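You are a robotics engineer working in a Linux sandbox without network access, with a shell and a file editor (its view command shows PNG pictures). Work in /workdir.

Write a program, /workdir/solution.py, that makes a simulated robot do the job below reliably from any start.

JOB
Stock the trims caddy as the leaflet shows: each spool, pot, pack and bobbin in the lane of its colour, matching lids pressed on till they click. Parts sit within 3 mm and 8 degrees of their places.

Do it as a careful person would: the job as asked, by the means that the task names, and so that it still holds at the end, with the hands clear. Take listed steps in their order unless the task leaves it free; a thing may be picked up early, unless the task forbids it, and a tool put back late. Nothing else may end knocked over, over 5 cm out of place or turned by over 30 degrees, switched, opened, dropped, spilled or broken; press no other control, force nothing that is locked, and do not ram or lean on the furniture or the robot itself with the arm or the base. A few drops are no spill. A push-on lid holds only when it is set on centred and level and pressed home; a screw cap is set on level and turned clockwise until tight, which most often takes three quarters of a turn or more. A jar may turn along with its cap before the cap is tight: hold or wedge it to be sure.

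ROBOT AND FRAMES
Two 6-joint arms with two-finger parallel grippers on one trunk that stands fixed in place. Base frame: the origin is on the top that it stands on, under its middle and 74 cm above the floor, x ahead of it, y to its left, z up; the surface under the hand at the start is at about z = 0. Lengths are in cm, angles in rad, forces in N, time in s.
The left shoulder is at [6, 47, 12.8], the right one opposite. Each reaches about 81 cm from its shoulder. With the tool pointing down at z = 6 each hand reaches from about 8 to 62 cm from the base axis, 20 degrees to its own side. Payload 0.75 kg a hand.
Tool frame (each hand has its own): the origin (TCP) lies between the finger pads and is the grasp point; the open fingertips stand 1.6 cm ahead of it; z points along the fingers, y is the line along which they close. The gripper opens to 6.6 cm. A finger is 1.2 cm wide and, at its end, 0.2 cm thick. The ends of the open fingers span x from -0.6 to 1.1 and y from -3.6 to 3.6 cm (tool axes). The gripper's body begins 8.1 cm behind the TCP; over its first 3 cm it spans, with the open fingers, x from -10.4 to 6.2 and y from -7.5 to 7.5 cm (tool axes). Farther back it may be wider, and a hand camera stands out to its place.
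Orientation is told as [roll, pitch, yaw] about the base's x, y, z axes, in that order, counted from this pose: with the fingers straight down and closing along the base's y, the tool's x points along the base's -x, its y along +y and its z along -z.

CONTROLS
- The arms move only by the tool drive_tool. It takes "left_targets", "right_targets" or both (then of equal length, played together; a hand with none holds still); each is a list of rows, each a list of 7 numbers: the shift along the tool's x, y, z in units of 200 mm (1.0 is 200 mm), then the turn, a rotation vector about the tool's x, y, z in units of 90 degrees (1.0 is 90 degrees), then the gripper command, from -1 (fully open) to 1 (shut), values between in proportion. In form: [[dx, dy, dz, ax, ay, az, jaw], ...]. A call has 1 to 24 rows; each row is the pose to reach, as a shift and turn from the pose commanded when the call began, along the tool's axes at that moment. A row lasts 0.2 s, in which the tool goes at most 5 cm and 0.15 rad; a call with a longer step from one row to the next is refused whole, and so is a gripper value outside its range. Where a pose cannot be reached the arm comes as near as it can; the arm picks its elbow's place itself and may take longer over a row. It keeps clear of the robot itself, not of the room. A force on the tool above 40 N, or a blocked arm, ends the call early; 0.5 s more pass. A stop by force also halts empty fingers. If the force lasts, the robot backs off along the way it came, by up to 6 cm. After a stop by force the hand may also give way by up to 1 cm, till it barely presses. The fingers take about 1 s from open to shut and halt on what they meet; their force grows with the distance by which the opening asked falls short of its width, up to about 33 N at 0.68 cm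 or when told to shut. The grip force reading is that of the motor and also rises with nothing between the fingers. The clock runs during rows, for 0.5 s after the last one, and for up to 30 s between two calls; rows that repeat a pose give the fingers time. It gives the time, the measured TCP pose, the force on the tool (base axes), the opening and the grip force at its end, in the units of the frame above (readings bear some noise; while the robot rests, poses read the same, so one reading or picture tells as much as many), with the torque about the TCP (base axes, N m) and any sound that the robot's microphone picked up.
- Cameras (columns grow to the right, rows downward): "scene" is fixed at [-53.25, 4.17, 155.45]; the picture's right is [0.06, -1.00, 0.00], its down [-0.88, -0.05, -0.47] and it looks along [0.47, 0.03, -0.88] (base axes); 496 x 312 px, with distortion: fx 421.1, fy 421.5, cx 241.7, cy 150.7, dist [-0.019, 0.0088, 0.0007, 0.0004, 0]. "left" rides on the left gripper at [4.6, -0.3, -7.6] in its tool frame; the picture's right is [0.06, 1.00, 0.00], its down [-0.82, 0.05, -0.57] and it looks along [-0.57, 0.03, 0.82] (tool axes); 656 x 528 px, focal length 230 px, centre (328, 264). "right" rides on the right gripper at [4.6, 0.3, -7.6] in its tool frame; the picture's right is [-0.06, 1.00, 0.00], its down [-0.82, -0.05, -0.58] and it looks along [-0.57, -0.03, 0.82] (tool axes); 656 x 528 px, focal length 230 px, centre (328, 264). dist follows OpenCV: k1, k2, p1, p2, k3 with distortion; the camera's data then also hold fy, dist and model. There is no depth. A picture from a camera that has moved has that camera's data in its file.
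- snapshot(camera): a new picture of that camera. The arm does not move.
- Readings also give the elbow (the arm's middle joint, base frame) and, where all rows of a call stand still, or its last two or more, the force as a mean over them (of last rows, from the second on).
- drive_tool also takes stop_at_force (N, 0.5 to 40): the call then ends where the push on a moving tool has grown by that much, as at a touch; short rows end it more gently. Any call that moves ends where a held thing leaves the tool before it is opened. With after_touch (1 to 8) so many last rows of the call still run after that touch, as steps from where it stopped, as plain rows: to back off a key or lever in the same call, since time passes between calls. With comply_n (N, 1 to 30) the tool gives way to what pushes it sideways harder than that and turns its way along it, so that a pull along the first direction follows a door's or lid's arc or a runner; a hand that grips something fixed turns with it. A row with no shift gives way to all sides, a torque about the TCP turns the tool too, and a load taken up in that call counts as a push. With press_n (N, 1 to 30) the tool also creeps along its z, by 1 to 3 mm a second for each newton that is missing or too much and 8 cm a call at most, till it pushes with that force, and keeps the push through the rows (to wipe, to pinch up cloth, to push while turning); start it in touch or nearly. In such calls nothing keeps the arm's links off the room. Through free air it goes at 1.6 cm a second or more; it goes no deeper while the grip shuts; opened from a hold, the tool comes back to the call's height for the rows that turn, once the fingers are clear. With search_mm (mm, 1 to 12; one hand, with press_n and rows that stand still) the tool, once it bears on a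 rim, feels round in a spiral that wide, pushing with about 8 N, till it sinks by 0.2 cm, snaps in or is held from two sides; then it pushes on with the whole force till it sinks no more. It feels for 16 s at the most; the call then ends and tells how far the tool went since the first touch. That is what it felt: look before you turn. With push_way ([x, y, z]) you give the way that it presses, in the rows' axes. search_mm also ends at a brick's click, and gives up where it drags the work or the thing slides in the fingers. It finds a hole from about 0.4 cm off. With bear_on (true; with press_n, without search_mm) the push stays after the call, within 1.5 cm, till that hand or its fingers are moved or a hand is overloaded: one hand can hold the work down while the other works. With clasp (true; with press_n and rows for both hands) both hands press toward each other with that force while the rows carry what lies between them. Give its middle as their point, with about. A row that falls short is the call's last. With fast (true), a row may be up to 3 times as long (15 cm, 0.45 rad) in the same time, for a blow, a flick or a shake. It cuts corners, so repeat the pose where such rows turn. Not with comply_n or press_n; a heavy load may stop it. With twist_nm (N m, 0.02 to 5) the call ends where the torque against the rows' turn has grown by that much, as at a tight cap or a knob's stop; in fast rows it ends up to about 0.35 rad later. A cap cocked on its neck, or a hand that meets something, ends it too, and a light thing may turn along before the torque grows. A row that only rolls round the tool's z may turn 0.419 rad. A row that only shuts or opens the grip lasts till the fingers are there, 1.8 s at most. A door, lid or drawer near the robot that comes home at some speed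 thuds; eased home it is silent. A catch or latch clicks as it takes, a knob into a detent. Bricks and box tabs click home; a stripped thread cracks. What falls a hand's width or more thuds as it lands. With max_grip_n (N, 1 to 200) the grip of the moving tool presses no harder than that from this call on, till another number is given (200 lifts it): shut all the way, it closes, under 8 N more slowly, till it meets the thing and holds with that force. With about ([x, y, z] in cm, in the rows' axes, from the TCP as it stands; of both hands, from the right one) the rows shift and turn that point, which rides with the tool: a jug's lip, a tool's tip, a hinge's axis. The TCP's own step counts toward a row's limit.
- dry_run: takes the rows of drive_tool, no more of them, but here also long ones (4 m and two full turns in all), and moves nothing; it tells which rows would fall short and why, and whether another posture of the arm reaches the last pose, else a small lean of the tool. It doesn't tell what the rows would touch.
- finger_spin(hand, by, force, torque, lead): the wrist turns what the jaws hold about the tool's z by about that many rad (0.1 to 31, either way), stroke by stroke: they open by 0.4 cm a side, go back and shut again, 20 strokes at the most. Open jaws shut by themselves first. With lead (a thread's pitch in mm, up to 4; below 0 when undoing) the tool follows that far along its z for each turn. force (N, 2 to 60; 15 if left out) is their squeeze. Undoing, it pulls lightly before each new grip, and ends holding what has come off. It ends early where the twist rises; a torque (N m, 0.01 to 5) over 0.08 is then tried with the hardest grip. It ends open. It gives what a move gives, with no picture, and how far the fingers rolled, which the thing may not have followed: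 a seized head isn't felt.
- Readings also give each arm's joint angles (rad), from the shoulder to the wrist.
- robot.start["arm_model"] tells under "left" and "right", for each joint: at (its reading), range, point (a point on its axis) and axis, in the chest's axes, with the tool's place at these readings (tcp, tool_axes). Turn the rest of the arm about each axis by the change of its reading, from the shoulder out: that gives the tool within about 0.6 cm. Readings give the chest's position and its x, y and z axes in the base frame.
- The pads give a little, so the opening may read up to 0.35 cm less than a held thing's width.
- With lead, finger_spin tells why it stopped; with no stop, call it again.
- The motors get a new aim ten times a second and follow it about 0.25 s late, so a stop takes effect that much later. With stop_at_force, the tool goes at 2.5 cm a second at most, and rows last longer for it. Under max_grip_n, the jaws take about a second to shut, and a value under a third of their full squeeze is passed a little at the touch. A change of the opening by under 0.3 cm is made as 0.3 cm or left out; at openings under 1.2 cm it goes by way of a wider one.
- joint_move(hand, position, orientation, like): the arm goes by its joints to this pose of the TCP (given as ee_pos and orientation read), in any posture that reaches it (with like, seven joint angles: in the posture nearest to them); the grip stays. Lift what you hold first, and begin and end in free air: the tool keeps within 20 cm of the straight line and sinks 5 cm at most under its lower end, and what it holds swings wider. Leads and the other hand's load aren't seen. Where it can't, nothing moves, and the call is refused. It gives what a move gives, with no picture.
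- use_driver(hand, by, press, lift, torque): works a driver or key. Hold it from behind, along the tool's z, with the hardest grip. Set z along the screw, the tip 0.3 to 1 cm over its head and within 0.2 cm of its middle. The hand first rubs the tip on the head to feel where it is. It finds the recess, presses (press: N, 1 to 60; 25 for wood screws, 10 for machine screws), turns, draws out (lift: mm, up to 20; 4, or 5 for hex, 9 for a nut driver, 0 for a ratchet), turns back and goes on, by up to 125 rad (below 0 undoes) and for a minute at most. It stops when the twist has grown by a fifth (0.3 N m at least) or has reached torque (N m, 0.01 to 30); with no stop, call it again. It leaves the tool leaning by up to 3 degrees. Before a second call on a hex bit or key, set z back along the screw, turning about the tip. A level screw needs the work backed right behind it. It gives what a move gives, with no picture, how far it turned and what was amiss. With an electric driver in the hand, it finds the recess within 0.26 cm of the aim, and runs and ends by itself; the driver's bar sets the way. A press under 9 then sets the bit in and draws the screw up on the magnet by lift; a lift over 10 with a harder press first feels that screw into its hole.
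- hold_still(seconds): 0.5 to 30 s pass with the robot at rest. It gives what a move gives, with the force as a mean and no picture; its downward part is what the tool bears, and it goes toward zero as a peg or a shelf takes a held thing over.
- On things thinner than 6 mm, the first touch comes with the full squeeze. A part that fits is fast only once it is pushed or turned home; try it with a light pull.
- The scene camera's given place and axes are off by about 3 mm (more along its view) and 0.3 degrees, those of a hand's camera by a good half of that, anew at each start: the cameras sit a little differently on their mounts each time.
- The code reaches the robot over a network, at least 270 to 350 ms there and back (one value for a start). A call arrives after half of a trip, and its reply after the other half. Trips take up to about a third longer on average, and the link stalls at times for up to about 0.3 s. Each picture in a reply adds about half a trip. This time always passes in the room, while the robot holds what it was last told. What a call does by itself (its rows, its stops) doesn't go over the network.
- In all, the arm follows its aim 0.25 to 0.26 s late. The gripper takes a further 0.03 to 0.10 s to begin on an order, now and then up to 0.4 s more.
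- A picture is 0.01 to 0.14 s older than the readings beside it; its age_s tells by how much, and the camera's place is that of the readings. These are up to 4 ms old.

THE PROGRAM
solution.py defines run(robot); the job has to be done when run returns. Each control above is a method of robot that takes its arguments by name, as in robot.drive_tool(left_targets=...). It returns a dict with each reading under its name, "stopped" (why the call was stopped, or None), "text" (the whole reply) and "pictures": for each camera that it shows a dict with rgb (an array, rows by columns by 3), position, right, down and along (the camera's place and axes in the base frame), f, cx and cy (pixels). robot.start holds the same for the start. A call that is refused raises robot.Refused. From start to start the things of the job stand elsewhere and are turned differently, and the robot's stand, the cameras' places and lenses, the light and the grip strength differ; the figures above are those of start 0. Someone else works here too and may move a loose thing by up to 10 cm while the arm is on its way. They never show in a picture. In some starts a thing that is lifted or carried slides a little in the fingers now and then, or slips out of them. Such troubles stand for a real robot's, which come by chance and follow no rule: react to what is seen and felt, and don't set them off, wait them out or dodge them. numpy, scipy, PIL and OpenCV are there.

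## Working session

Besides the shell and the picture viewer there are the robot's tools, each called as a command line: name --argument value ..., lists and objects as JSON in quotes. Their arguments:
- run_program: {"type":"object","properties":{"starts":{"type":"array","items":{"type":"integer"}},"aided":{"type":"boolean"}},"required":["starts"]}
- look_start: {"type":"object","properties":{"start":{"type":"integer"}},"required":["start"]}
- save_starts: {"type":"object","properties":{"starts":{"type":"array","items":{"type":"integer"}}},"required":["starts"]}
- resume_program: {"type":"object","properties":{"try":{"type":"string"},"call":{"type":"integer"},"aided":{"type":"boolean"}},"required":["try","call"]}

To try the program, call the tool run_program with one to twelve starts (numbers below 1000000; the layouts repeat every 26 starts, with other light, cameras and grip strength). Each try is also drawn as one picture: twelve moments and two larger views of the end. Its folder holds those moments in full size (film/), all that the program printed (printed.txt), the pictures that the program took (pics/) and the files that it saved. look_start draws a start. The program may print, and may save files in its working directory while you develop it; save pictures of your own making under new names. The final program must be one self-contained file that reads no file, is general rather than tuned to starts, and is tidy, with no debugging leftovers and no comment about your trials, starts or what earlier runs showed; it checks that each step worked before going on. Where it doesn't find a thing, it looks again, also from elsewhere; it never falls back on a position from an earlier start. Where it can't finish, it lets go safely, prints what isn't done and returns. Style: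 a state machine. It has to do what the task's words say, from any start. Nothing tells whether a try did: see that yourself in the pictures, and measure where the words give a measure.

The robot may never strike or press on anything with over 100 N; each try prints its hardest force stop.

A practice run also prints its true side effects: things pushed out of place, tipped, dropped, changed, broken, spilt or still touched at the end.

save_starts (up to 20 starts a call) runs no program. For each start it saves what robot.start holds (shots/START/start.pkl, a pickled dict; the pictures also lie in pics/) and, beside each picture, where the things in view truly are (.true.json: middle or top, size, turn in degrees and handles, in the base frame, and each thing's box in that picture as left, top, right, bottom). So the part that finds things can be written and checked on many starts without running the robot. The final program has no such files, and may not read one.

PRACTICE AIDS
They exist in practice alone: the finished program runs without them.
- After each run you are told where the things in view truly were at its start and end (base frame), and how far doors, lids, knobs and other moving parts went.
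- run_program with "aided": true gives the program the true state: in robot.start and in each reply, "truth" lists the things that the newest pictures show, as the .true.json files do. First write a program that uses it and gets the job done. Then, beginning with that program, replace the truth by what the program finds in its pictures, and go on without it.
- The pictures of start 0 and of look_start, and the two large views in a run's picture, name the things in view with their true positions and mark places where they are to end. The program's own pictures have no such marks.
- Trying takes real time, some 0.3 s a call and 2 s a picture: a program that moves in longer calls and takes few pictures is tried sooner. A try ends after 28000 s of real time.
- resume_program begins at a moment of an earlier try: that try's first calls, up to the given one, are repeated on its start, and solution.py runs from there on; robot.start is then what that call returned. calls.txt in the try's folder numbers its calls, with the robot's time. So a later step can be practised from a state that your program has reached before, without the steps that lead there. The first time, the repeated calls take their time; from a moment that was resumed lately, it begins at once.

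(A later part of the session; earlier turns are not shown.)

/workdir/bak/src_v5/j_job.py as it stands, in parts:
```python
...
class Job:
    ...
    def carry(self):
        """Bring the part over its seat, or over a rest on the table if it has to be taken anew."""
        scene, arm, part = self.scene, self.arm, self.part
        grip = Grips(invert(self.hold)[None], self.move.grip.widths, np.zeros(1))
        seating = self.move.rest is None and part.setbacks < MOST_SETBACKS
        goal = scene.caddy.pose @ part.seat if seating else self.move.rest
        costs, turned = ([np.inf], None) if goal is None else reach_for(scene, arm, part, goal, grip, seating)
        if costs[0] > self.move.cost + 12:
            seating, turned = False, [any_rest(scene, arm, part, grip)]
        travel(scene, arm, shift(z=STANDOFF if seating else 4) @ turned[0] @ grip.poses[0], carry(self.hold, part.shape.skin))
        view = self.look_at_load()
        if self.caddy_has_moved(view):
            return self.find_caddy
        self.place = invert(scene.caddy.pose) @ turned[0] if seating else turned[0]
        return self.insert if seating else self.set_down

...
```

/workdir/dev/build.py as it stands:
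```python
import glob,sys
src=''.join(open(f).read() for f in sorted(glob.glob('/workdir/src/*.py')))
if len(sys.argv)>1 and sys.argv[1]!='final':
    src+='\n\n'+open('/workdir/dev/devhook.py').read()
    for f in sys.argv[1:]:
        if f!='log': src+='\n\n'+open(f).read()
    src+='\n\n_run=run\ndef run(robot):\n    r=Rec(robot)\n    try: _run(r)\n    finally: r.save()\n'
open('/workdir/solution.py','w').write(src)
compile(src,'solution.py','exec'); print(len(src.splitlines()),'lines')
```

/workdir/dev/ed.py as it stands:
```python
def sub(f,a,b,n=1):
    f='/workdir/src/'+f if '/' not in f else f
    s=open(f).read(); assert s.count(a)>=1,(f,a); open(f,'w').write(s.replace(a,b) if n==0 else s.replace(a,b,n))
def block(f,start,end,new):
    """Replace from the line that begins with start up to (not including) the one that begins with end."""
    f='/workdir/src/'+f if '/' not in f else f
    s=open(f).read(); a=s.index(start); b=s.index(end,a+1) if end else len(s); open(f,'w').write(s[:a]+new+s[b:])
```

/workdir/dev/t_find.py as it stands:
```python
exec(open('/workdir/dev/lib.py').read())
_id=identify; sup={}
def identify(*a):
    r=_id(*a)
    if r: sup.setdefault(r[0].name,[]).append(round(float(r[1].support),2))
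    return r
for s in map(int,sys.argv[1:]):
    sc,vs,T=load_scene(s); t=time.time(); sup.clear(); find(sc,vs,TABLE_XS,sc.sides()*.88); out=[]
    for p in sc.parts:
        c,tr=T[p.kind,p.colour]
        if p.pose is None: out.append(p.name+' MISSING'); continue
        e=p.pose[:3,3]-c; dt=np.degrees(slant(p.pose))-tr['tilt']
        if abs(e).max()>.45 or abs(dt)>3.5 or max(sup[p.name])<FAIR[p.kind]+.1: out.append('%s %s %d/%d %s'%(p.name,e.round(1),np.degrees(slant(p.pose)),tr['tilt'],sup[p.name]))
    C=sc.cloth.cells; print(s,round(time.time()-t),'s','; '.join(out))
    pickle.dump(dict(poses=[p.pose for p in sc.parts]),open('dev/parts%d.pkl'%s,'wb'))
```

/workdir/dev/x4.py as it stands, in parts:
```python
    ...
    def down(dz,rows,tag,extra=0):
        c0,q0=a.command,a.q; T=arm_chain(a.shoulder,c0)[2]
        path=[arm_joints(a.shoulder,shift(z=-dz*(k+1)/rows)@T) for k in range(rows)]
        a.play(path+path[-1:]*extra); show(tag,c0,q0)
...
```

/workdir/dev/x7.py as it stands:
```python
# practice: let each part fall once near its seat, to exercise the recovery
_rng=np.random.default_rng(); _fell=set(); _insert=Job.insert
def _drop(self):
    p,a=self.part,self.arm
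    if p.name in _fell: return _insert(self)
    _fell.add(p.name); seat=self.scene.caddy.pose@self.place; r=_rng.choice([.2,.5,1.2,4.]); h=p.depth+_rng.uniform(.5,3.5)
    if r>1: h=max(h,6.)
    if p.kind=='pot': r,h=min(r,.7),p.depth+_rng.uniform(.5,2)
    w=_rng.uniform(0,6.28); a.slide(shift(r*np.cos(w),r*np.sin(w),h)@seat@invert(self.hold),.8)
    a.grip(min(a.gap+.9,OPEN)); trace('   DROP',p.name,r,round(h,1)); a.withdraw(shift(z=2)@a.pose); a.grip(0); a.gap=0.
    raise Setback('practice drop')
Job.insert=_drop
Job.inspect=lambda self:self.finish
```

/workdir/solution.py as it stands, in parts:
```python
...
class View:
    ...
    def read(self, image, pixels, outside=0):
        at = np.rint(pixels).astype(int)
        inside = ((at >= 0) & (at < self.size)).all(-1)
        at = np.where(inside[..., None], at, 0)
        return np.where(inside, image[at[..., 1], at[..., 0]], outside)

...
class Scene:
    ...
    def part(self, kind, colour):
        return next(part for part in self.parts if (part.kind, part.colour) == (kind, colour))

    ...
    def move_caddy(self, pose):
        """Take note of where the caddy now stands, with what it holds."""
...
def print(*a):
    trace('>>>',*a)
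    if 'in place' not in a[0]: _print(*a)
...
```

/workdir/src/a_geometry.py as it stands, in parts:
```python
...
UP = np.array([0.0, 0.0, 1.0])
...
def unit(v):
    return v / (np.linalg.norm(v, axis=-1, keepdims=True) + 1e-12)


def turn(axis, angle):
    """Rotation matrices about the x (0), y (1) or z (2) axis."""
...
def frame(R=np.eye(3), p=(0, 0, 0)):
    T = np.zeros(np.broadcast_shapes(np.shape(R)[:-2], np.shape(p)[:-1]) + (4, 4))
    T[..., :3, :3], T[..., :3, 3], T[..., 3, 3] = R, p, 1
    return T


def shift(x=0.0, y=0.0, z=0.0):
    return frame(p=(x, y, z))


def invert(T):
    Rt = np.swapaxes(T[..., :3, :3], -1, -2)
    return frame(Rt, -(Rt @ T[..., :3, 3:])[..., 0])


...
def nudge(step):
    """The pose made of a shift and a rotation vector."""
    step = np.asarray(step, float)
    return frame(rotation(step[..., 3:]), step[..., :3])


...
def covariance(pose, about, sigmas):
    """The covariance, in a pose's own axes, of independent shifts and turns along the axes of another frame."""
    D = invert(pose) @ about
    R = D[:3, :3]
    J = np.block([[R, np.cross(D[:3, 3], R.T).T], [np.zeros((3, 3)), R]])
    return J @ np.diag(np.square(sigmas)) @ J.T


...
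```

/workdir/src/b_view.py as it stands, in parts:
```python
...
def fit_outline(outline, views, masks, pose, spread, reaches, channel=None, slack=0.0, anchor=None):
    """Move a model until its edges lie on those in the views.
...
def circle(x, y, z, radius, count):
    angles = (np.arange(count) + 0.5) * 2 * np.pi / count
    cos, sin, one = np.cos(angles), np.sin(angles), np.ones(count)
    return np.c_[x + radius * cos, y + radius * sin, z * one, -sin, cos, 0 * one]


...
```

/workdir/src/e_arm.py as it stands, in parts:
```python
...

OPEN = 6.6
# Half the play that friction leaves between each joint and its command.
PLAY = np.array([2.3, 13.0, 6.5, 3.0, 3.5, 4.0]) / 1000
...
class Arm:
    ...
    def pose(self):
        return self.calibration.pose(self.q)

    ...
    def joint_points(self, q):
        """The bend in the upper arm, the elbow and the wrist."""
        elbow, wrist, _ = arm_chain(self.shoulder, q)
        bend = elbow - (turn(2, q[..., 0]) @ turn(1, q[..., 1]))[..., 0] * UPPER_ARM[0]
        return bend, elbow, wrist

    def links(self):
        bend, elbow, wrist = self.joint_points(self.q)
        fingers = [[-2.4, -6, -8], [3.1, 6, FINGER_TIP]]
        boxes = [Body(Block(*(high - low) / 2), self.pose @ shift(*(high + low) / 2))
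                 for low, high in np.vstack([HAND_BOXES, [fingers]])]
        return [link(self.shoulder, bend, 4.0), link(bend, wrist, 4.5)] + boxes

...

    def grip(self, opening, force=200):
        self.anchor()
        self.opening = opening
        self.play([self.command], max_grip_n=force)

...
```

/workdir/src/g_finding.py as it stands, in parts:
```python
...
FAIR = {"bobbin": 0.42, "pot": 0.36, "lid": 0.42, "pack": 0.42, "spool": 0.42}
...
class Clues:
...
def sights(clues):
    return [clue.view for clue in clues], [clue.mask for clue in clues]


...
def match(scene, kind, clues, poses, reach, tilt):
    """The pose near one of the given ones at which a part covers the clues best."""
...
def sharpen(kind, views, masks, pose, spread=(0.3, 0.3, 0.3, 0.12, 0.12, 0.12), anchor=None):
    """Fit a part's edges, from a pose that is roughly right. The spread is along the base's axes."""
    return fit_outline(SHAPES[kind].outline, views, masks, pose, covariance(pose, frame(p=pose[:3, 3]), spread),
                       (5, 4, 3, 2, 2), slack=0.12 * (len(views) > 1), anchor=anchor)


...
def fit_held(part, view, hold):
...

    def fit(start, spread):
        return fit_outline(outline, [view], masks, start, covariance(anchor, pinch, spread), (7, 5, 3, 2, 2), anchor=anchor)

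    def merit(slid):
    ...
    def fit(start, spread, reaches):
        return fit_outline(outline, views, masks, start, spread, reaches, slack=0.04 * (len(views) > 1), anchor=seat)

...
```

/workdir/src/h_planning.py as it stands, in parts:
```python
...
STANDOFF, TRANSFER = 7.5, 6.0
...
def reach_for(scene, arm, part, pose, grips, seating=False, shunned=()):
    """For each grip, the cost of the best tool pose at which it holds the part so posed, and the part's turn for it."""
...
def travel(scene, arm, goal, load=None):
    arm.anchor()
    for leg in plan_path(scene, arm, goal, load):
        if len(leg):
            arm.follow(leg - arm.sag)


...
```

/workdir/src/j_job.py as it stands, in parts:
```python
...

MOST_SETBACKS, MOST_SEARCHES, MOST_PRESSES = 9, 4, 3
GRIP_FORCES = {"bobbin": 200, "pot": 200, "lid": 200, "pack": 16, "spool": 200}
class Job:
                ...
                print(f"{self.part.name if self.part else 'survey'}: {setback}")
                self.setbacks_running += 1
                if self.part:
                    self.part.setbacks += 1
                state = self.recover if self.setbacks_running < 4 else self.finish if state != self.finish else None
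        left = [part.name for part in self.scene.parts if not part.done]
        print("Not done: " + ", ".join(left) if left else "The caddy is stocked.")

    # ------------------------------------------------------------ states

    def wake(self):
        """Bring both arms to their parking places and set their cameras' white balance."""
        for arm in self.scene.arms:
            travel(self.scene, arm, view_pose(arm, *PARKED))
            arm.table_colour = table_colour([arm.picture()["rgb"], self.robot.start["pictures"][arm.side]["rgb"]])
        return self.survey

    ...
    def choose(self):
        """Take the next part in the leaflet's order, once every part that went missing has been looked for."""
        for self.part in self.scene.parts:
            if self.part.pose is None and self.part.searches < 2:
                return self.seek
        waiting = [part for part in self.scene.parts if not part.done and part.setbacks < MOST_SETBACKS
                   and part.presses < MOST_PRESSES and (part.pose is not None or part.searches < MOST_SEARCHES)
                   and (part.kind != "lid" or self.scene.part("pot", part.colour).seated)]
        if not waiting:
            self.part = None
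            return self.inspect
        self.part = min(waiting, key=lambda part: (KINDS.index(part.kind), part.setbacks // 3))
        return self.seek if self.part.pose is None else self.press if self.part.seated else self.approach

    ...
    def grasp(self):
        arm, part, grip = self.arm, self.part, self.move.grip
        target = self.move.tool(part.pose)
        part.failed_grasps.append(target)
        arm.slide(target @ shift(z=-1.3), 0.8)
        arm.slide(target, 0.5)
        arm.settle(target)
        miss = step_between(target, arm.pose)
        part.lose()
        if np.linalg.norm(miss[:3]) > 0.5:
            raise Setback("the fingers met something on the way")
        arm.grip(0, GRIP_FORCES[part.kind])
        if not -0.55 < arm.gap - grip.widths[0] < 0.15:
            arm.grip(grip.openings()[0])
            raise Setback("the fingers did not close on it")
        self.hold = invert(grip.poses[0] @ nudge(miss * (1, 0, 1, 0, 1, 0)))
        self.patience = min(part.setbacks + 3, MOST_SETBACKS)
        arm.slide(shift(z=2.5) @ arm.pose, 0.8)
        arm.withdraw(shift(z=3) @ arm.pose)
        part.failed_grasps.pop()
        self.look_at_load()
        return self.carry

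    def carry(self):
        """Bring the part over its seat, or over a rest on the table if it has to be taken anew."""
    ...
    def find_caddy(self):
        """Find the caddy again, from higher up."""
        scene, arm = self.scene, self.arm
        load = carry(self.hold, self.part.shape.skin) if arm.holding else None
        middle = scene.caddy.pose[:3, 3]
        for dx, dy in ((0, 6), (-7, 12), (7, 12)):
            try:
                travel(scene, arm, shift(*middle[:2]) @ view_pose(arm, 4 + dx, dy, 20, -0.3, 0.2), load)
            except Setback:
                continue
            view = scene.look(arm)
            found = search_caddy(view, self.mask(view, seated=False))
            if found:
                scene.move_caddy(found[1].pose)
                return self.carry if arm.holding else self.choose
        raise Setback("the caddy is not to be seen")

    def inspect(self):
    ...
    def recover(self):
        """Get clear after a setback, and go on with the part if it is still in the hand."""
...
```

```bash
cd /workdir && cat src/h_planning.py src/i_survey.py
```

```text
# ---------------------------------------------------------------- planning grasps and paths

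JOINT_LIMITS = np.array([[-2.9, -0.75, 0.25, -2.9, 0.2, -2.9], [2.9, 1.15, 2.8, 2.9, 2.12, 2.9]])
# A finger's sections: z, least and greatest x, least and greatest distance outside the pad.
FINGER_SECTIONS = np.array([[-8.1, -2.3, 2.8, 0.2, 2.7], [-5.5, -2.4, 3.1, 0.4, 2.7], [-4.0, -2.15, 2.4, 0.5, 2.5],
                            [-3.0, -1.8, 1.9, 0.4, 2.2], [-1.0, -1.11, 1.33, 0.25, 1.41], [1.67, -0.18, 0.77, 0, 0.3]])
GRIP_HEIGHTS = {"bobbin": (0.1,), "pot": (0.4,), "lid": (0.1,), "pack": (1.0, 0.0, -1.0), "spool": (1.7, 0.5)}
STANDOFF, TRANSFER = 7.5, 6.0


def hand_model():
    """Points all over the shut hand, the way each goes as it opens, and how far each should keep from things."""
    finger = []
    for z in (1.67, 1.1, 0.5, -0.2, -1, -2, -3, -4, -5.5, -7):
        near, far, inner, outer = (np.interp(z, FINGER_SECTIONS[:, 0], column) for column in FINGER_SECTIONS[:, 1:].T)
        finger.append(grid(np.linspace(near, far, 3), [inner, outer], [z]))
    finger = np.vstack(finger)
    body = np.vstack([grid(span(low[0], high[0], 2.3), span(low[1], high[1], 2.3), [low[2], high[2]])
                      for low, high in HAND_BOXES])
    points = np.vstack([finger, finger * (1, -1, 1), body])
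    ways = np.repeat([0.5, -0.5, 0], [len(finger), len(finger), len(body)])[:, None] * (0, 1, 0)
    return points, ways, 0.12 + 0.08 * (FINGER_TIP - points[:, 2])


HAND_POINTS, HAND_WAYS, HAND_MARGINS = hand_model()


def room(points, margins, bodies, cap):
    """For the table and each body near, the least spare distance of each set of points, up to cap."""
    spare = [np.minimum((points[..., 2] - margins).min(1), cap)]
    reach = cap + margins.max()
    lows, highs = points.min(0) - reach, points.max(0) + reach
    for body in bodies:
        skin = body.skin()
        near = ((lows < skin.max(0)) & (highs > skin.min(0))).all(1)
        if near.any():
            spare.append(np.minimum((body.distance(points[:, near]) - margins[near]).min(1), cap))
    return spare


def limb_room(arm, q, bodies, cap):
    bend, elbow, wrist = arm.joint_points(q)
    points = np.stack([bend] + [elbow + share * (wrist - elbow) for share in np.linspace(0, 1, 6)], 1)
    return room(points, np.r_[6.5, [4.5] * 6], bodies, cap)


def clearances(arm, q, openings, bodies, cap, load=None):
    """The room that the hand, the arm and the points of a load have at each set of joint angles."""
    tools = arm.calibration.pose(q)
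    hand = carry(tools, HAND_POINTS + np.reshape(openings, (-1, 1, 1)) * HAND_WAYS)
    spare = room(hand, HAND_MARGINS, bodies, cap) + limb_room(arm, q, bodies, cap)
    if load is not None:
        spare += room(carry(tools, load), np.zeros(len(load)), bodies, cap)
    return np.array(spare)


def strain(q):
    """How ill a posture suits fine work; infinite where the joints cannot go."""
    _, lift, elbow, roll, bend, twist = np.moveaxis(q, -1, 0)
    excesses = [(0.8 - elbow) / 0.2, (-0.2 - lift) / 0.25, (0.7 - bend) / 0.3, (bend - 1.85) / 0.2, abs(roll) / 1.5,
                abs(twist) / 2.2]
    inside = ((q > JOINT_LIMITS[0]) & (q < JOINT_LIMITS[1])).all(-1)
    return np.where(inside, sum(np.maximum(excess, 0) ** 2 for excess in excesses), np.inf)


@dataclass
class Grips:
    """Ways to hold a part: the tool's pose in the part's frame, the width held and how little each is liked."""

    poses: np.ndarray
    widths: np.ndarray
    costs: np.ndarray

    @classmethod
    def of(cls, kind):
        rows = []
        leans = np.radians([10, 20, 30, 38, 45, 52, 60, 70, 80, 90, 120, 135, 150, 170])
        for axis, height, lean, depth in product((1, 0) if kind == "pack" else (1,), GRIP_HEIGHTS[kind],
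                                                 np.r_[0, leans, -leans], (1.3, 0.75)):
            steep = abs(lean) > 0.6
            if steep or depth > 1:
                R = aim((1 - axis) * np.pi / 2, lean)
                cost = 0.5 * (axis == 0) + 0.7 * (GRIP_HEIGHTS[kind][0] - height) + 1.5 * (steep and depth > 1)
                rows.append((frame(R, height * UP - R @ (FINGER_MIDDLE, 0, depth)), 2 * SHAPES[kind].half[axis], cost))
        return cls(*map(np.array, zip(*rows)))

    @classmethod
    def pressing(cls):
        """Ways to stand the shut fingertips on the middle of a lid."""
        turns = aim(0, np.radians([0, 10, -10, 20, -20, 30, -30]))
        top = (SHAPES["lid"].half[2] + 0.2) * UP
        return cls(frame(turns, top - turns @ (FINGER_MIDDLE, 0, FINGER_TIP)), *np.zeros((2, len(turns))))

    def single(self, index):
        return Grips(self.poses[[index]], self.widths[[index]], self.costs[[index]])

    def openings(self):
        return np.minimum(self.widths + 1.4 * (self.widths > 0), OPEN)


def symmetries(kind):
    """The turns that leave a part looking the same."""
    turns = turn(2, np.arange(2) * np.pi if kind == "pack" else np.arange(24) * np.pi / 12)
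    return frame(np.vstack([turns, OVER @ turns]) if kind in ("bobbin", "spool") else turns)


def reach_for(scene, arm, part, pose, grips, seating=False, shunned=()):
    """For each grip, the cost of the best tool pose at which it holds the part so posed, and the part's turn for it."""
    turned = pose @ symmetries(part.kind)
    tools = turned[None] @ grips.poses[:, None]
    leans = np.pi - slant(tools)
    costs = np.where(leans < 1.3, (leans / 0.8) ** 2, np.inf)
    if seating:
        costs += (leans / 0.5) ** 2 + (np.maximum(leans - 0.5, 0) / 0.12) ** 2
    for failed in shunned:
        costs += 3 * np.exp(-(step_between(failed, tools) ** 2 / np.repeat([9, 0.2], 3)).sum(-1))
    live = np.nonzero(np.isfinite(costs))
    T = tools[live]
    joints = arm.calibration.joints(np.array([T, T @ shift(z=-STANDOFF), shift(z=STANDOFF) @ T]))
    unbroken = np.ptp(joints, axis=0).max(-1) < 1.0
    costs[live] += np.where(unbroken, strain(joints[0]) + 0.35 * (strain(joints[1]) + strain(joints[2])), np.inf)
    joints, live = joints[:, np.isfinite(costs[live])], np.nonzero(np.isfinite(costs))
    if joints.size:
        bodies = scene.obstacles(part)
        spare = np.vstack([clearances(arm, joints[0], grips.openings()[live[0]], bodies, 0.7)]
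                          + [np.array(limb_room(arm, q, bodies, 1.7)) - 1 for q in joints[1:]])
        crowding = 2 * ramp(spare, 0.7, 0) ** 2 + 30 * np.maximum(-spare, 0)
        costs[live] += np.where(spare.min(0) > -0.35, crowding.sum(0), np.inf)
    return costs.min(1), turned[costs.argmin(1)]


def free_spots(scene, part, near, count):
    """Clear, level places to set a part down, close to the given points and spread apart."""
    spots = grid(span(12, 48, 2), span(-48, 48, 2), [0.0])
    floors = scene.floor(spots[:, None] + circle(0, 0, 0, 4.2, 12)[:, :3])
    spots[:, 2] = floors[:, 0]
    bodies = scene.obstacles(part)
    spare = np.min([body.distance(spots + 1.0 * UP) for body in bodies if body.shape is not BOARD], 0)
    costs = sum(np.linalg.norm(spots - point, axis=1) for point in near) - 2 * np.minimum(spare, 10)
    costs[(np.ptp(floors, axis=1) > 0) | (spare < 5.5)] = np.inf
    chosen = []
    while len(chosen) < count and np.isfinite(costs).any():
        chosen.append(spots[costs.argmin()])
        costs[np.linalg.norm(spots - chosen[-1], axis=1) < 9] = np.inf
    return chosen


def resting_poses(scene, part, spots, way):
    """Poses at which a part stands upright (way 0), lies on its side (1) or stands on its head (2) at the spots."""
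    upright, lying = attitudes(part.kind, 4)[:2]
    if part.kind == "pack":
        lying = np.vstack([lying, turn(2, np.pi) @ lying])
    return [scene.rest(part.shape, frame(R, spot)) for spot in spots for R in (upright, lying, upright @ OVER)[way]]


@dataclass
class Move:
    """Which arm takes a part, with which grip from which side, and where it sets it down (None for its seat)."""

    arm: Arm
    grip: Grips
    side: np.ndarray
    rest: np.ndarray
    cost: float

    def tool(self, pose):
        return pose @ self.side @ self.grip.poses[0]


def plan_move(scene, part):
    """The first move on the cheapest way to a part's seat, by way of rests on the table where that helps."""
    grips, seat = Grips.of(part.kind), scene.caddy.pose @ part.seat

    def options(pose, **details):
        return [reach_for(scene, arm, part, pose, grips, **details) for arm in scene.arms]

    poses = [part.pose, seat]
    stops = [options(part.pose, shunned=part.failed_grasps), options(seat, seating=True)]
    spots = free_spots(scene, part, [part.pose[:3, 3], seat[:3, 3]], 9)
    levels = [[]] + [resting_poses(scene, part, spots[:count], way) for way, count in enumerate((9, 4, 4))]
    for moves, rests in enumerate(levels, 1):
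        poses += rests
        stops += [options(pose) for pose in rests]
        table = np.array([[costs for costs, _ in stop] for stop in stops])
        links = table[:, None] + table[None] + grips.costs + TRANSFER
        onward = np.where(np.arange(len(stops)) == 1, 0, np.inf)
        for _ in range(moves):
            totals = links[0] + onward[:, None, None]
            onward = np.minimum(onward, (links.min((2, 3)) + onward).min(1))
        totals[0] = np.inf
        if totals.min() < (moves + 1) * (TRANSFER + 2):
            break
    if not np.isfinite(totals.min()):
        return None
    stop, arm, grip = np.unravel_index(totals.argmin(), totals.shape)
    return Move(scene.arms[arm], grips.single(grip), invert(part.pose) @ stops[0][arm][1][grip],
                None if stop == 1 else poses[stop], table[stop, arm, grip])


def plan_press(scene, lid):
    """The arm and the lean of its fingers that are best for pressing on a lid."""
    grips = Grips.pressing()
    options = [reach_for(scene, arm, lid, lid.pose, grips, seating=True) for arm in scene.arms]
    table = np.array([costs for costs, _ in options])
    if not np.isfinite(table.min()):
        raise Setback("it cannot be reached to press it")
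    arm, grip = np.unravel_index(table.argmin(), table.shape)
    return Move(scene.arms[arm], grips.single(grip), invert(lid.pose) @ options[arm][1][grip], None, table.min())


def any_rest(scene, arm, part, grip):
    """The best pose at which a part can be set down from the grip that it is held in; upright if possible."""
    spots = free_spots(scene, part, [arm.pose[:3, 3]], 8)
    for way in range(3):
        options = [reach_for(scene, arm, part, pose, grip) for pose in resting_poses(scene, part, spots, way)]
        costs, turned = min(options, key=lambda option: option[0][0], default=([np.inf], None))
        if np.isfinite(costs[0]):
            return turned[0]
    raise Setback("there is nowhere to set it down")


def plan_path(scene, arm, goal, load=None):
    """Legs of joint angles that take the tool up as far as is needed, across and down to the goal.

    Where that does not do, the arm is tucked in on the way, and swung clear of the stand while the wrist turns.
    """
    bodies, start, end = scene.obstacles() + scene.other(arm).links(), arm.pose, arm.calibration.joints(goal)
    if not np.isfinite(strain(end)):
        raise Setback("a pose is out of reach")

    def rise(pose, q, height):
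        """Joint angles straight up from a pose, as far toward a height as the arm can go."""
        steps = arm.calibration.joints(frame(p=span(0, max(height - pose[2, 3], 0), 1.5)[1:, None] * UP) @ pose)
        path = np.vstack([q, steps])
        good = np.isfinite(strain(steps)) & (abs(np.diff(path, axis=0)).max(1) < 0.25)
        return path[:1 + np.cumprod(good).sum()]

    def between(*corners):
        return np.vstack([np.linspace(a, b, int(abs(b - a).max() / 0.025) + 2) for a, b in zip(corners, corners[1:])])

    best, lowest = (-np.inf, None), min(start[2, 3], goal[2, 3])
    for swing, height in product((None, 1, 0.7), lowest + np.array([0, 2, 4, 7, 10, 14, 19])):
        up, down = rise(start, arm.q, height), rise(goal, end, height)[::-1]
        tuck = [np.r_[swing * q[0], 0, 1.3, q[3:]] for q in (up[-1], down[0]) if swing]
        legs = up, between(up[-1], *tuck, down[0]), down
        ends = clearances(arm, np.array([arm.q, end]), arm.gap, bodies, 1.3, load).min(0)
        spare = [clearances(arm, leg, arm.gap, bodies, 1.3, load).min() for leg in legs]
        slack = min(spare[0] - min(ends[0], 0.4) + 0.15, spare[1] - 1.2, spare[2] - min(ends[1], 0.4) + 0.15)
        best = max(best, (slack, [up[1:], np.array(tuck + [down[0]]), down[1:]]), key=lambda pair: pair[0])
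        if slack >= 0:
            break
    if best[0] < -1.0:
        raise Setback("there is no clear path")
    return best[1]


def travel(scene, arm, goal, load=None):
    arm.anchor()
    for leg in plan_path(scene, arm, goal, load):
        if len(leg):
            arm.follow(leg - arm.sag)


def vantages(scene, arm, point, count, away):
    """Tool poses from which the camera looks at a point from well apart sides."""
    turns = aim(*grid(np.arange(12) * np.pi / 6, [0.1, 0.35, 0.6], np.arange(4) * np.pi / 2).T)
    tools = frame(turns, point - turns @ (4.0, 0, away - 7.6))
    q = arm.calibration.joints(tools)
    costs = strain(q) + 0.3 * abs(q - arm.q).max(1)
    tools, q, costs = (values[costs < 7] for values in (tools, q, costs))
    if len(q):
        costs[clearances(arm, q, OPEN, scene.obstacles() + scene.other(arm).links(), 2).min(0) < 1.5] = np.inf
    sides, chosen = unit((tools @ arm.mount)[:, :3, 3] - point), []
    while len(chosen) < count and np.isfinite(costs).any():
        best = costs.argmin()
        chosen.append(tools[best])
        costs = costs + 8 * ramp(np.linalg.norm(sides - sides[best], axis=1), 0.7, 0)
    return chosen


# ---------------------------------------------------------------- surveying the table

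# Views are listed for the left arm as x, y, z, yaw and lean, and mirrored for the right one.
PARKED = (33, 42, 21, 0, 0)
OVERVIEW = (31, 10, 21, 0, 0)
ROUND_CADDY = ((2, 4, 15, -1.3, 0.17), (-6, 2, 14, -0.44, 0.52), (0, 9, 16, 0.44, 0), (0, 6, 12, -1.92, 0.35))
SWEEP = ((19, 14, 20, 0, 0), (17, 24, 15, -0.9, -0.1), (28, 36, 18, 0, 0), (36, 20, 21, 0, 0), (44, 15, 21, 0, 0.26),
         (47, 28, 21, 0, 0.26), (46, 41, 21, 0, 0.2), (34, 42, 18, 1.3, 0), (33, 29, 19, -1.3, 0))
CADDY_XS, CADDY_YS = (10, 48), (-26, 26)


def view_pose(arm, x, y, z, yaw, lean):
    side = np.sign(arm.shoulder[1])
    return frame(aim(yaw * side, lean), (x, y * side, z))


def park(scene, arm):
    if distance(arm.pose, view_pose(arm, *PARKED)) > 3:
        arm.opening = OPEN
        travel(scene, arm, view_pose(arm, *PARKED))


def tour(scene, arm, poses):
    """Views from those of the poses that the arm can get to."""
    park(scene, scene.other(arm))
    arm.opening, views = OPEN, []
    for pose in poses:
        try:
            travel(scene, arm, pose)
            views.append(scene.look(arm))
        except Setback:
            continue
    return views


def search_caddy(view, mask):
    """A caddy found afresh in a view and its fit, if it shows there."""
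    caddy = Caddy()
    fit = caddy.sight(view, mask, caddy.search([view], [mask], CADDY_XS, CADDY_YS), 1.2)
    caddy.pose = caddy.lay(*fit.pose[:2, 3], heading(fit.pose))
    return (caddy, fit) if fit.support > 0.38 and fit.count > 150 else None


def first_views(scene, arm, offset):
    """Views of the caddy from several sides and of the arm's half of the table."""
    views = tour(scene, arm, [shift(*offset) @ view_pose(arm, *OVERVIEW)])
    if not views:
        raise Setback("the middle of the table cannot be seen")
    middle = scene.caddy.search(views, [views[0].mask()], CADDY_XS, CADDY_YS)[:2, 3]
    views += tour(scene, arm, [shift(*middle) @ view_pose(arm, *place) for place in ROUND_CADDY]
                  + [shift(*offset) @ view_pose(arm, *place) for place in SWEEP])
    arm.mount = fit_mount(views)
    return views


def caddy_sightings(views):
    """Calibrate an arm on the caddy. If that is moved between two views, it counts as a new landmark."""
    sightings, caddy = [], None
    for index, view in enumerate(views):
        view.locate()
        mask = view.mask()
        fit = caddy and caddy.sight(view, mask, caddy.pose, 0.8 if len(sightings) < 4 else 0.35)
        if not fit or (fit.support < 0.3 and fit.count > 100):
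            caddy, fit = search_caddy(view, mask) or (caddy, None)
        if fit and fit.support > 0.35 and fit.count > 40:
            sightings.append(Sighting.of(view, caddy, fit))
            if index < 5:
                calibrate(sightings)
    if len(sightings) < 3:
        raise Setback("the caddy cannot be made out")
    calibrate(sightings)
    return sightings


def board_sightings(views):
    for view in views:
        view.locate()
    board, masks = Board(), [view.mask() for view in views]
    board.pose = board.search(views, masks, (22, 46), np.sign(views[0].arm.shoulder[1]) * np.array([12, 46]))
    fits = [board.sight(view, mask, board.pose, 0.35) for view, mask in zip(views, masks)]
    return [Sighting.of(view, board, fit) for view, fit in zip(views, fits) if fit.support > 0.3 and fit.count > 40]


def survey(scene, offset):
    """Calibrate both arms and find everything on the table."""
    views, on_caddy, on_boards = [], [], []
    for arm in scene.arms:
        own = first_views(scene, arm, offset)
        on_caddy += caddy_sightings(own)
        on_boards += board_sightings(own[-len(SWEEP):])
        views += own
    for earlier, later in zip(on_caddy, on_caddy[1:]):
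        change = step_between(earlier.landmark.pose, later.landmark.pose)
        if np.linalg.norm(change[:3]) < 2.2 and abs(change[5]) < 0.1:
            later.landmark = earlier.landmark
    calibrate(on_caddy + on_boards)
    for view in views:
        view.locate()
    scene.caddy, scene.boards = on_caddy[-1].landmark, list({sighting.landmark: None for sighting in on_boards})
    scene.cloth = Heap(views)
    scene.leaflet.pose = scene.leaflet.search(views, [view.mask() for view in views], (40, 62), (-18, 18))
    find(scene, views, TABLE_XS, 0.88 * scene.sides())
```

```bash
cd /workdir && python - <<'EOF'
exec(open('dev/ed.py').read())
block('j_job.py','MOST_SETBACKS, MOST_SEARCHES','    # ------------------------------------------------------------ states','''MOST_SETBACKS, MOST_SEARCHES, MOST_PRESSES, MOST_CHOICES = 9, 4, 3, 200
GRIP_FORCES = {"bobbin": 200, "pot": 200, "lid": 200, "pack": 16, "spool": 200}


class Job:
    """The state machine. Each state is a method that returns the next one, or None at the end.

    wake -> survey -> choose -> approach -> grasp -> carry -> insert -> release -> choose ... -> inspect -> finish
    From choose it also goes to seek and press, from carry to set_down, and after any setback to recover.
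    """

    def __init__(self, robot):
        self.robot, self.scene = robot, Scene(robot)
        self.arm = self.scene.arms[0]
        self.part = self.move = self.hold = self.place = None
        self.surveys = self.choices = self.inspections = self.patience = 0

    def run(self):
        state, failures = self.wake, 0
        while state and failures < 6:
            try:
                state, failures = state(), 0
            except (Setback, ValueError, self.robot.Refused) as setback:
                print(f"{self.part.name if self.part else state.__name__}: {setback}")
                if self.part:
                    self.part.setbacks += 1
                failures += 1
                state = self.recover if failures < 4 and state != self.finish else self.finish
        left = [part.name for part in self.scene.parts if not part.done]
        print("Not done: " + ", ".join(left) if left else "The caddy is stocked.")

''')
sub('j_job.py','''        for self.part in self.scene.parts:
            if self.part.pose is None and self.part.searches < 2:
''','''        self.choices += 1
        if self.choices > MOST_CHOICES:
            return self.finish
        for self.part in self.scene.parts:
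            if self.part.pose is None and self.part.searches < 2:
''')
sub('j_job.py','''                scene.move_caddy(found[1].pose)
                return self.carry if arm.holding else self.choose
''','''                scene.move_caddy(found[1].pose)
                self.part.setbacks += 1
                return self.recover
''')
EOF
python dev/build.py; awk 'length>120{print FILENAME":"FNR": "length": "$0}' src/*.py; python -m pyflakes solution.py 2>&1 | head; python - <<'EOF'
import re,collections
s=open('/workdir/solution.py').read()
import ast
t=ast.parse(s); names=set()
for n in ast.walk(t):
    if isinstance(n,(ast.FunctionDef,ast.ClassDef)): names.add(n.name)
    if isinstance(n,ast.Name) and isinstance(n.ctx,ast.Store): names.add(n.id)
    if isinstance(n,ast.Attribute) and isinstance(n.ctx,ast.Store): names.add(n.attr)
    if isinstance(n,ast.arg): names.add(n.arg)
    if isinstance(n,ast.alias): names.add(n.asname or n.name)
loads=collections.Counter()
for n in ast.walk(t):
    if isinstance(n,ast.Name) and isinstance(n.ctx,ast.Load): loads[n.id]+=1
    if isinstance(n,ast.Attribute) and isinstance(n.ctx,ast.Load): loads[n.attr]+=1
print([n for n in names if not loads[n]])
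for f in ast.walk(t):
    if isinstance(f,ast.FunctionDef):
        st={n.id for n in ast.walk(f) if isinstance(n,ast.Name) and isinstance(n.ctx,ast.Store)}|{a.arg for a in f.args.args}
        ld={n.id for n in ast.walk(f) if isinstance(n,ast.Name) and isinstance(n.ctx,ast.Load)}
        u=st-ld-{'_','self','cls'}
        if u: print(f.name,u)
EOF
```

```text
2197 lines
src/a_geometry.py:12: 126: from scipy.ndimage import binary_closing, binary_fill_holes, distance_transform_edt, gaussian_filter1d, label, map_coordinates
src/e_arm.py:74: 121:             rows = np.c_[steps[:, :3] / 20, steps[:, 3:] / (np.pi / 2), np.full(len(steps), 1 - 2 * self.opening / OPEN)]
src/g_finding.py:190: 121:     """A part's pose, turned over if the views show it the other way up, or if either way would do and it points down."""
src/g_finding.py:200: 125:     faces = np.vstack([np.eye(3), -np.eye(3)]) if part.kind == "pack" else np.array([UP, -UP, unit(pose[2, :3] * (1, 1, 0))])
src/g_finding.py:300: 132:     fits = [sharpen(part.kind, *sights(clues), start, (0.5, 0.5, 0.15, 0.03, 0.03, 0.1), part.pose) for start in (rough, part.pose)]
src/g_finding.py:310: 131:     return sharpen(part.kind, *sights(clues), match(scene, part.kind, clues, part.pose[None], 0.4, 0.04)).support < FAIR[part.kind]
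src/g_finding.py:318: 122:         squeezed -= np.outer(across, across) * max(0, 1 - (view.gap + 0.05) / (2 * part.shape.half[abs(across).argmax()]))
src/g_finding.py:325: 124:         return fit_outline(outline, [view], masks, start, covariance(anchor, pinch, spread), (7, 5, 3, 2, 2), anchor=anchor)
src/g_finding.py:333: 129:     starts = [shift(z=-drop) @ pinch @ frame(turn(1, swing), (x, 0, z)) @ invert(pinch) @ anchor for x, z, drop, swing in slides]
src/g_finding.py:370: 121:     starts = np.random.default_rng(0).standard_normal((12, 6)) * (0.15, 0.15, 0.2, 0.1, 0.1, 0.06) + (0, 0, 0.3, 0, 0, 0)
src/j_job.py:82: 126:         if part.pose is None and part.last_seen is not None and np.linalg.norm(part.last_seen - scene.caddy.pose[:3, 3]) < 20:
src/j_job.py:135: 127:         costs, turned = reach_for(scene, arm, part, scene.caddy.pose @ part.seat if seating else self.move.rest, grip, seating)
src/j_job.py:138: 126:         travel(scene, arm, shift(z=STANDOFF if seating else 4) @ turned[0] @ grip.poses[0], carry(self.hold, part.shape.skin))
python3.13: No module named pyflakes
['_']
outline {'eye'}
links {'elbow'}
```

```bash
cd /workdir && python - <<'EOF'
exec(open('dev/ed.py').read())
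sub('a_geometry.py','''from scipy.ndimage import binary_closing, binary_fill_holes, distance_transform_edt, gaussian_filter1d, label, map_coordinates
''','''from scipy.ndimage import (binary_closing, binary_fill_holes, distance_transform_edt, gaussian_filter1d, label,
                           map_coordinates)
''')
sub('e_arm.py','''            rows = np.c_[steps[:, :3] / 20, steps[:, 3:] / (np.pi / 2), np.full(len(steps), 1 - 2 * self.opening / OPEN)]
''','''            jaws = np.full(len(steps), 1 - 2 * self.opening / OPEN)
            rows = np.c_[steps[:, :3] / 20, steps[:, 3:] / (np.pi / 2), jaws]
''')
sub('e_arm.py','''        bend, elbow, wrist = self.joint_points(self.q)
        fingers''','''        bend, _, wrist = self.joint_points(self.q)
        fingers''')
sub('g_finding.py','''    """A part's pose, turned over if the views show it the other way up, or if either way would do and it points down."""
''','''    """A part's pose, turned over if the views show it the other way up, or if either will do and it points down."""
''')
sub('g_finding.py','''    faces = np.vstack([np.eye(3), -np.eye(3)]) if part.kind == "pack" else np.array([UP, -UP, unit(pose[2, :3] * (1, 1, 0))])
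''','''    axes = np.eye(3) if part.kind == "pack" else np.array([UP, unit(pose[2, :3] * (1, 1, 0))])
    faces = np.vstack([axes, -axes])
''')
sub('g_finding.py','''    fits = [sharpen(part.kind, *sights(clues), start, (0.5, 0.5, 0.15, 0.03, 0.03, 0.1), part.pose) for start in (rough, part.pose)]
''','''    fits = [sharpen(part.kind, *sights(clues), start, (0.5, 0.5, 0.15, 0.03, 0.03, 0.1), part.pose)
            for start in (rough, part.pose)]
''')
sub('g_finding.py','''    return sharpen(part.kind, *sights(clues), match(scene, part.kind, clues, part.pose[None], 0.4, 0.04)).support < FAIR[part.kind]
''','''    rough = match(scene, part.kind, clues, part.pose[None], 0.4, 0.04)
    return sharpen(part.kind, *sights(clues), rough).support < FAIR[part.kind]
''')
sub('g_finding.py','''        squeezed -= np.outer(across, across) * max(0, 1 - (view.gap + 0.05) / (2 * part.shape.half[abs(across).argmax()]))
''','''        width = 2 * part.shape.half[abs(across).argmax()]
        squeezed -= np.outer(across, across) * max(0, 1 - (view.gap + 0.05) / width)
''')
sub('g_finding.py','''    def fit(start, spread):
        return fit_outline(outline, [view], masks, start, covariance(anchor, pinch, spread), (7, 5, 3, 2, 2), anchor=anchor)
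''','''    def fit(start, sigmas):
        spread = covariance(anchor, pinch, sigmas)
        return fit_outline(outline, [view], masks, start, spread, (7, 5, 3, 2, 2), anchor=anchor)
''')
sub('g_finding.py','''    starts = [shift(z=-drop) @ pinch @ frame(turn(1, swing), (x, 0, z)) @ invert(pinch) @ anchor for x, z, drop, swing in slides]
''','''    starts = [shift(z=-drop) @ pinch @ frame(turn(1, swing), (x, 0, z)) @ invert(pinch) @ anchor
              for x, z, drop, swing in slides]
''')
sub('g_finding.py','''    starts = np.random.default_rng(0).standard_normal((12, 6)) * (0.15, 0.15, 0.2, 0.1, 0.1, 0.06) + (0, 0, 0.3, 0, 0, 0)
    starts = np.vstack([starts, np.c_[np.zeros((8, 2)), np.full(8, 0.7), circle(0, 0, 0, 0.45, 8)[:, :3]]])
    fits = [fit(seat @ nudge(start), (0.2, 0.2, 0.5, 0.12, 0.12, 0.08), (6, 4, 3, 2, 2)) for start in starts]
''','''    proud = np.random.default_rng(0).normal((0, 0, 0.3, 0, 0, 0), (0.15, 0.15, 0.2, 0.1, 0.1, 0.06), (12, 6))
    cocked = np.c_[np.tile(0.7 * UP, (8, 1)), circle(0, 0, 0, 0.45, 8)[:, :3]]
    fits = [fit(seat @ nudge(start), (0.2, 0.2, 0.5, 0.12, 0.12, 0.08), (6, 4, 3, 2, 2)) for start in (*proud, *cocked)]
''')
sub('j_job.py','''        if part.pose is None and part.last_seen is not None and np.linalg.norm(part.last_seen - scene.caddy.pose[:3, 3]) < 20:
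''','''        near_caddy = part.last_seen is not None and np.linalg.norm(part.last_seen - scene.caddy.pose[:3, 3]) < 20
        if part.pose is None and near_caddy:
''')
sub('j_job.py','''        costs, turned = reach_for(scene, arm, part, scene.caddy.pose @ part.seat if seating else self.move.rest, grip, seating)
''','''        goal = scene.caddy.pose @ part.seat if seating else self.move.rest
        costs, turned = reach_for(scene, arm, part, goal, grip, seating)
''')
sub('j_job.py','''        travel(scene, arm, shift(z=STANDOFF if seating else 4) @ turned[0] @ grip.poses[0], carry(self.hold, part.shape.skin))
''','''        load = carry(self.hold, part.shape.skin)
        travel(scene, arm, shift(z=STANDOFF if seating else 4) @ turned[0] @ grip.poses[0], load)
''')
sub('j_job.py','''GRIP_FORCES = {"bobbin": 200, "pot": 200, "lid": 200, "pack": 16, "spool": 200}
''','''PACK_GRIP = 16
''')
sub('j_job.py','''arm.grip(0, GRIP_FORCES[part.kind])''','''arm.grip(0, PACK_GRIP if part.kind == "pack" else FULL_GRIP)''')
sub('e_arm.py','''OPEN = 6.6
''','''OPEN, FULL_GRIP = 6.6, 200
''')
sub('e_arm.py','''def grip(self, opening, force=200):''','''def grip(self, opening, force=FULL_GRIP):''')
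EOF
grep -n "setbacks_running\|GRIP_FORCES" src/*.py dev/devhook.py dev/x7.py; awk 'length>120{print FILENAME":"FNR": "length": "$0}' src/*.py; python dev/build.py log; timeout 500 python dev/t_find.py 0 1 3 2>&1 | tail -12
```

```text
2293 lines
0 29 s 
1 37 s black pot [ 0.  -0.  -0.5] 18/20 [0.64]
3 29 s 
```

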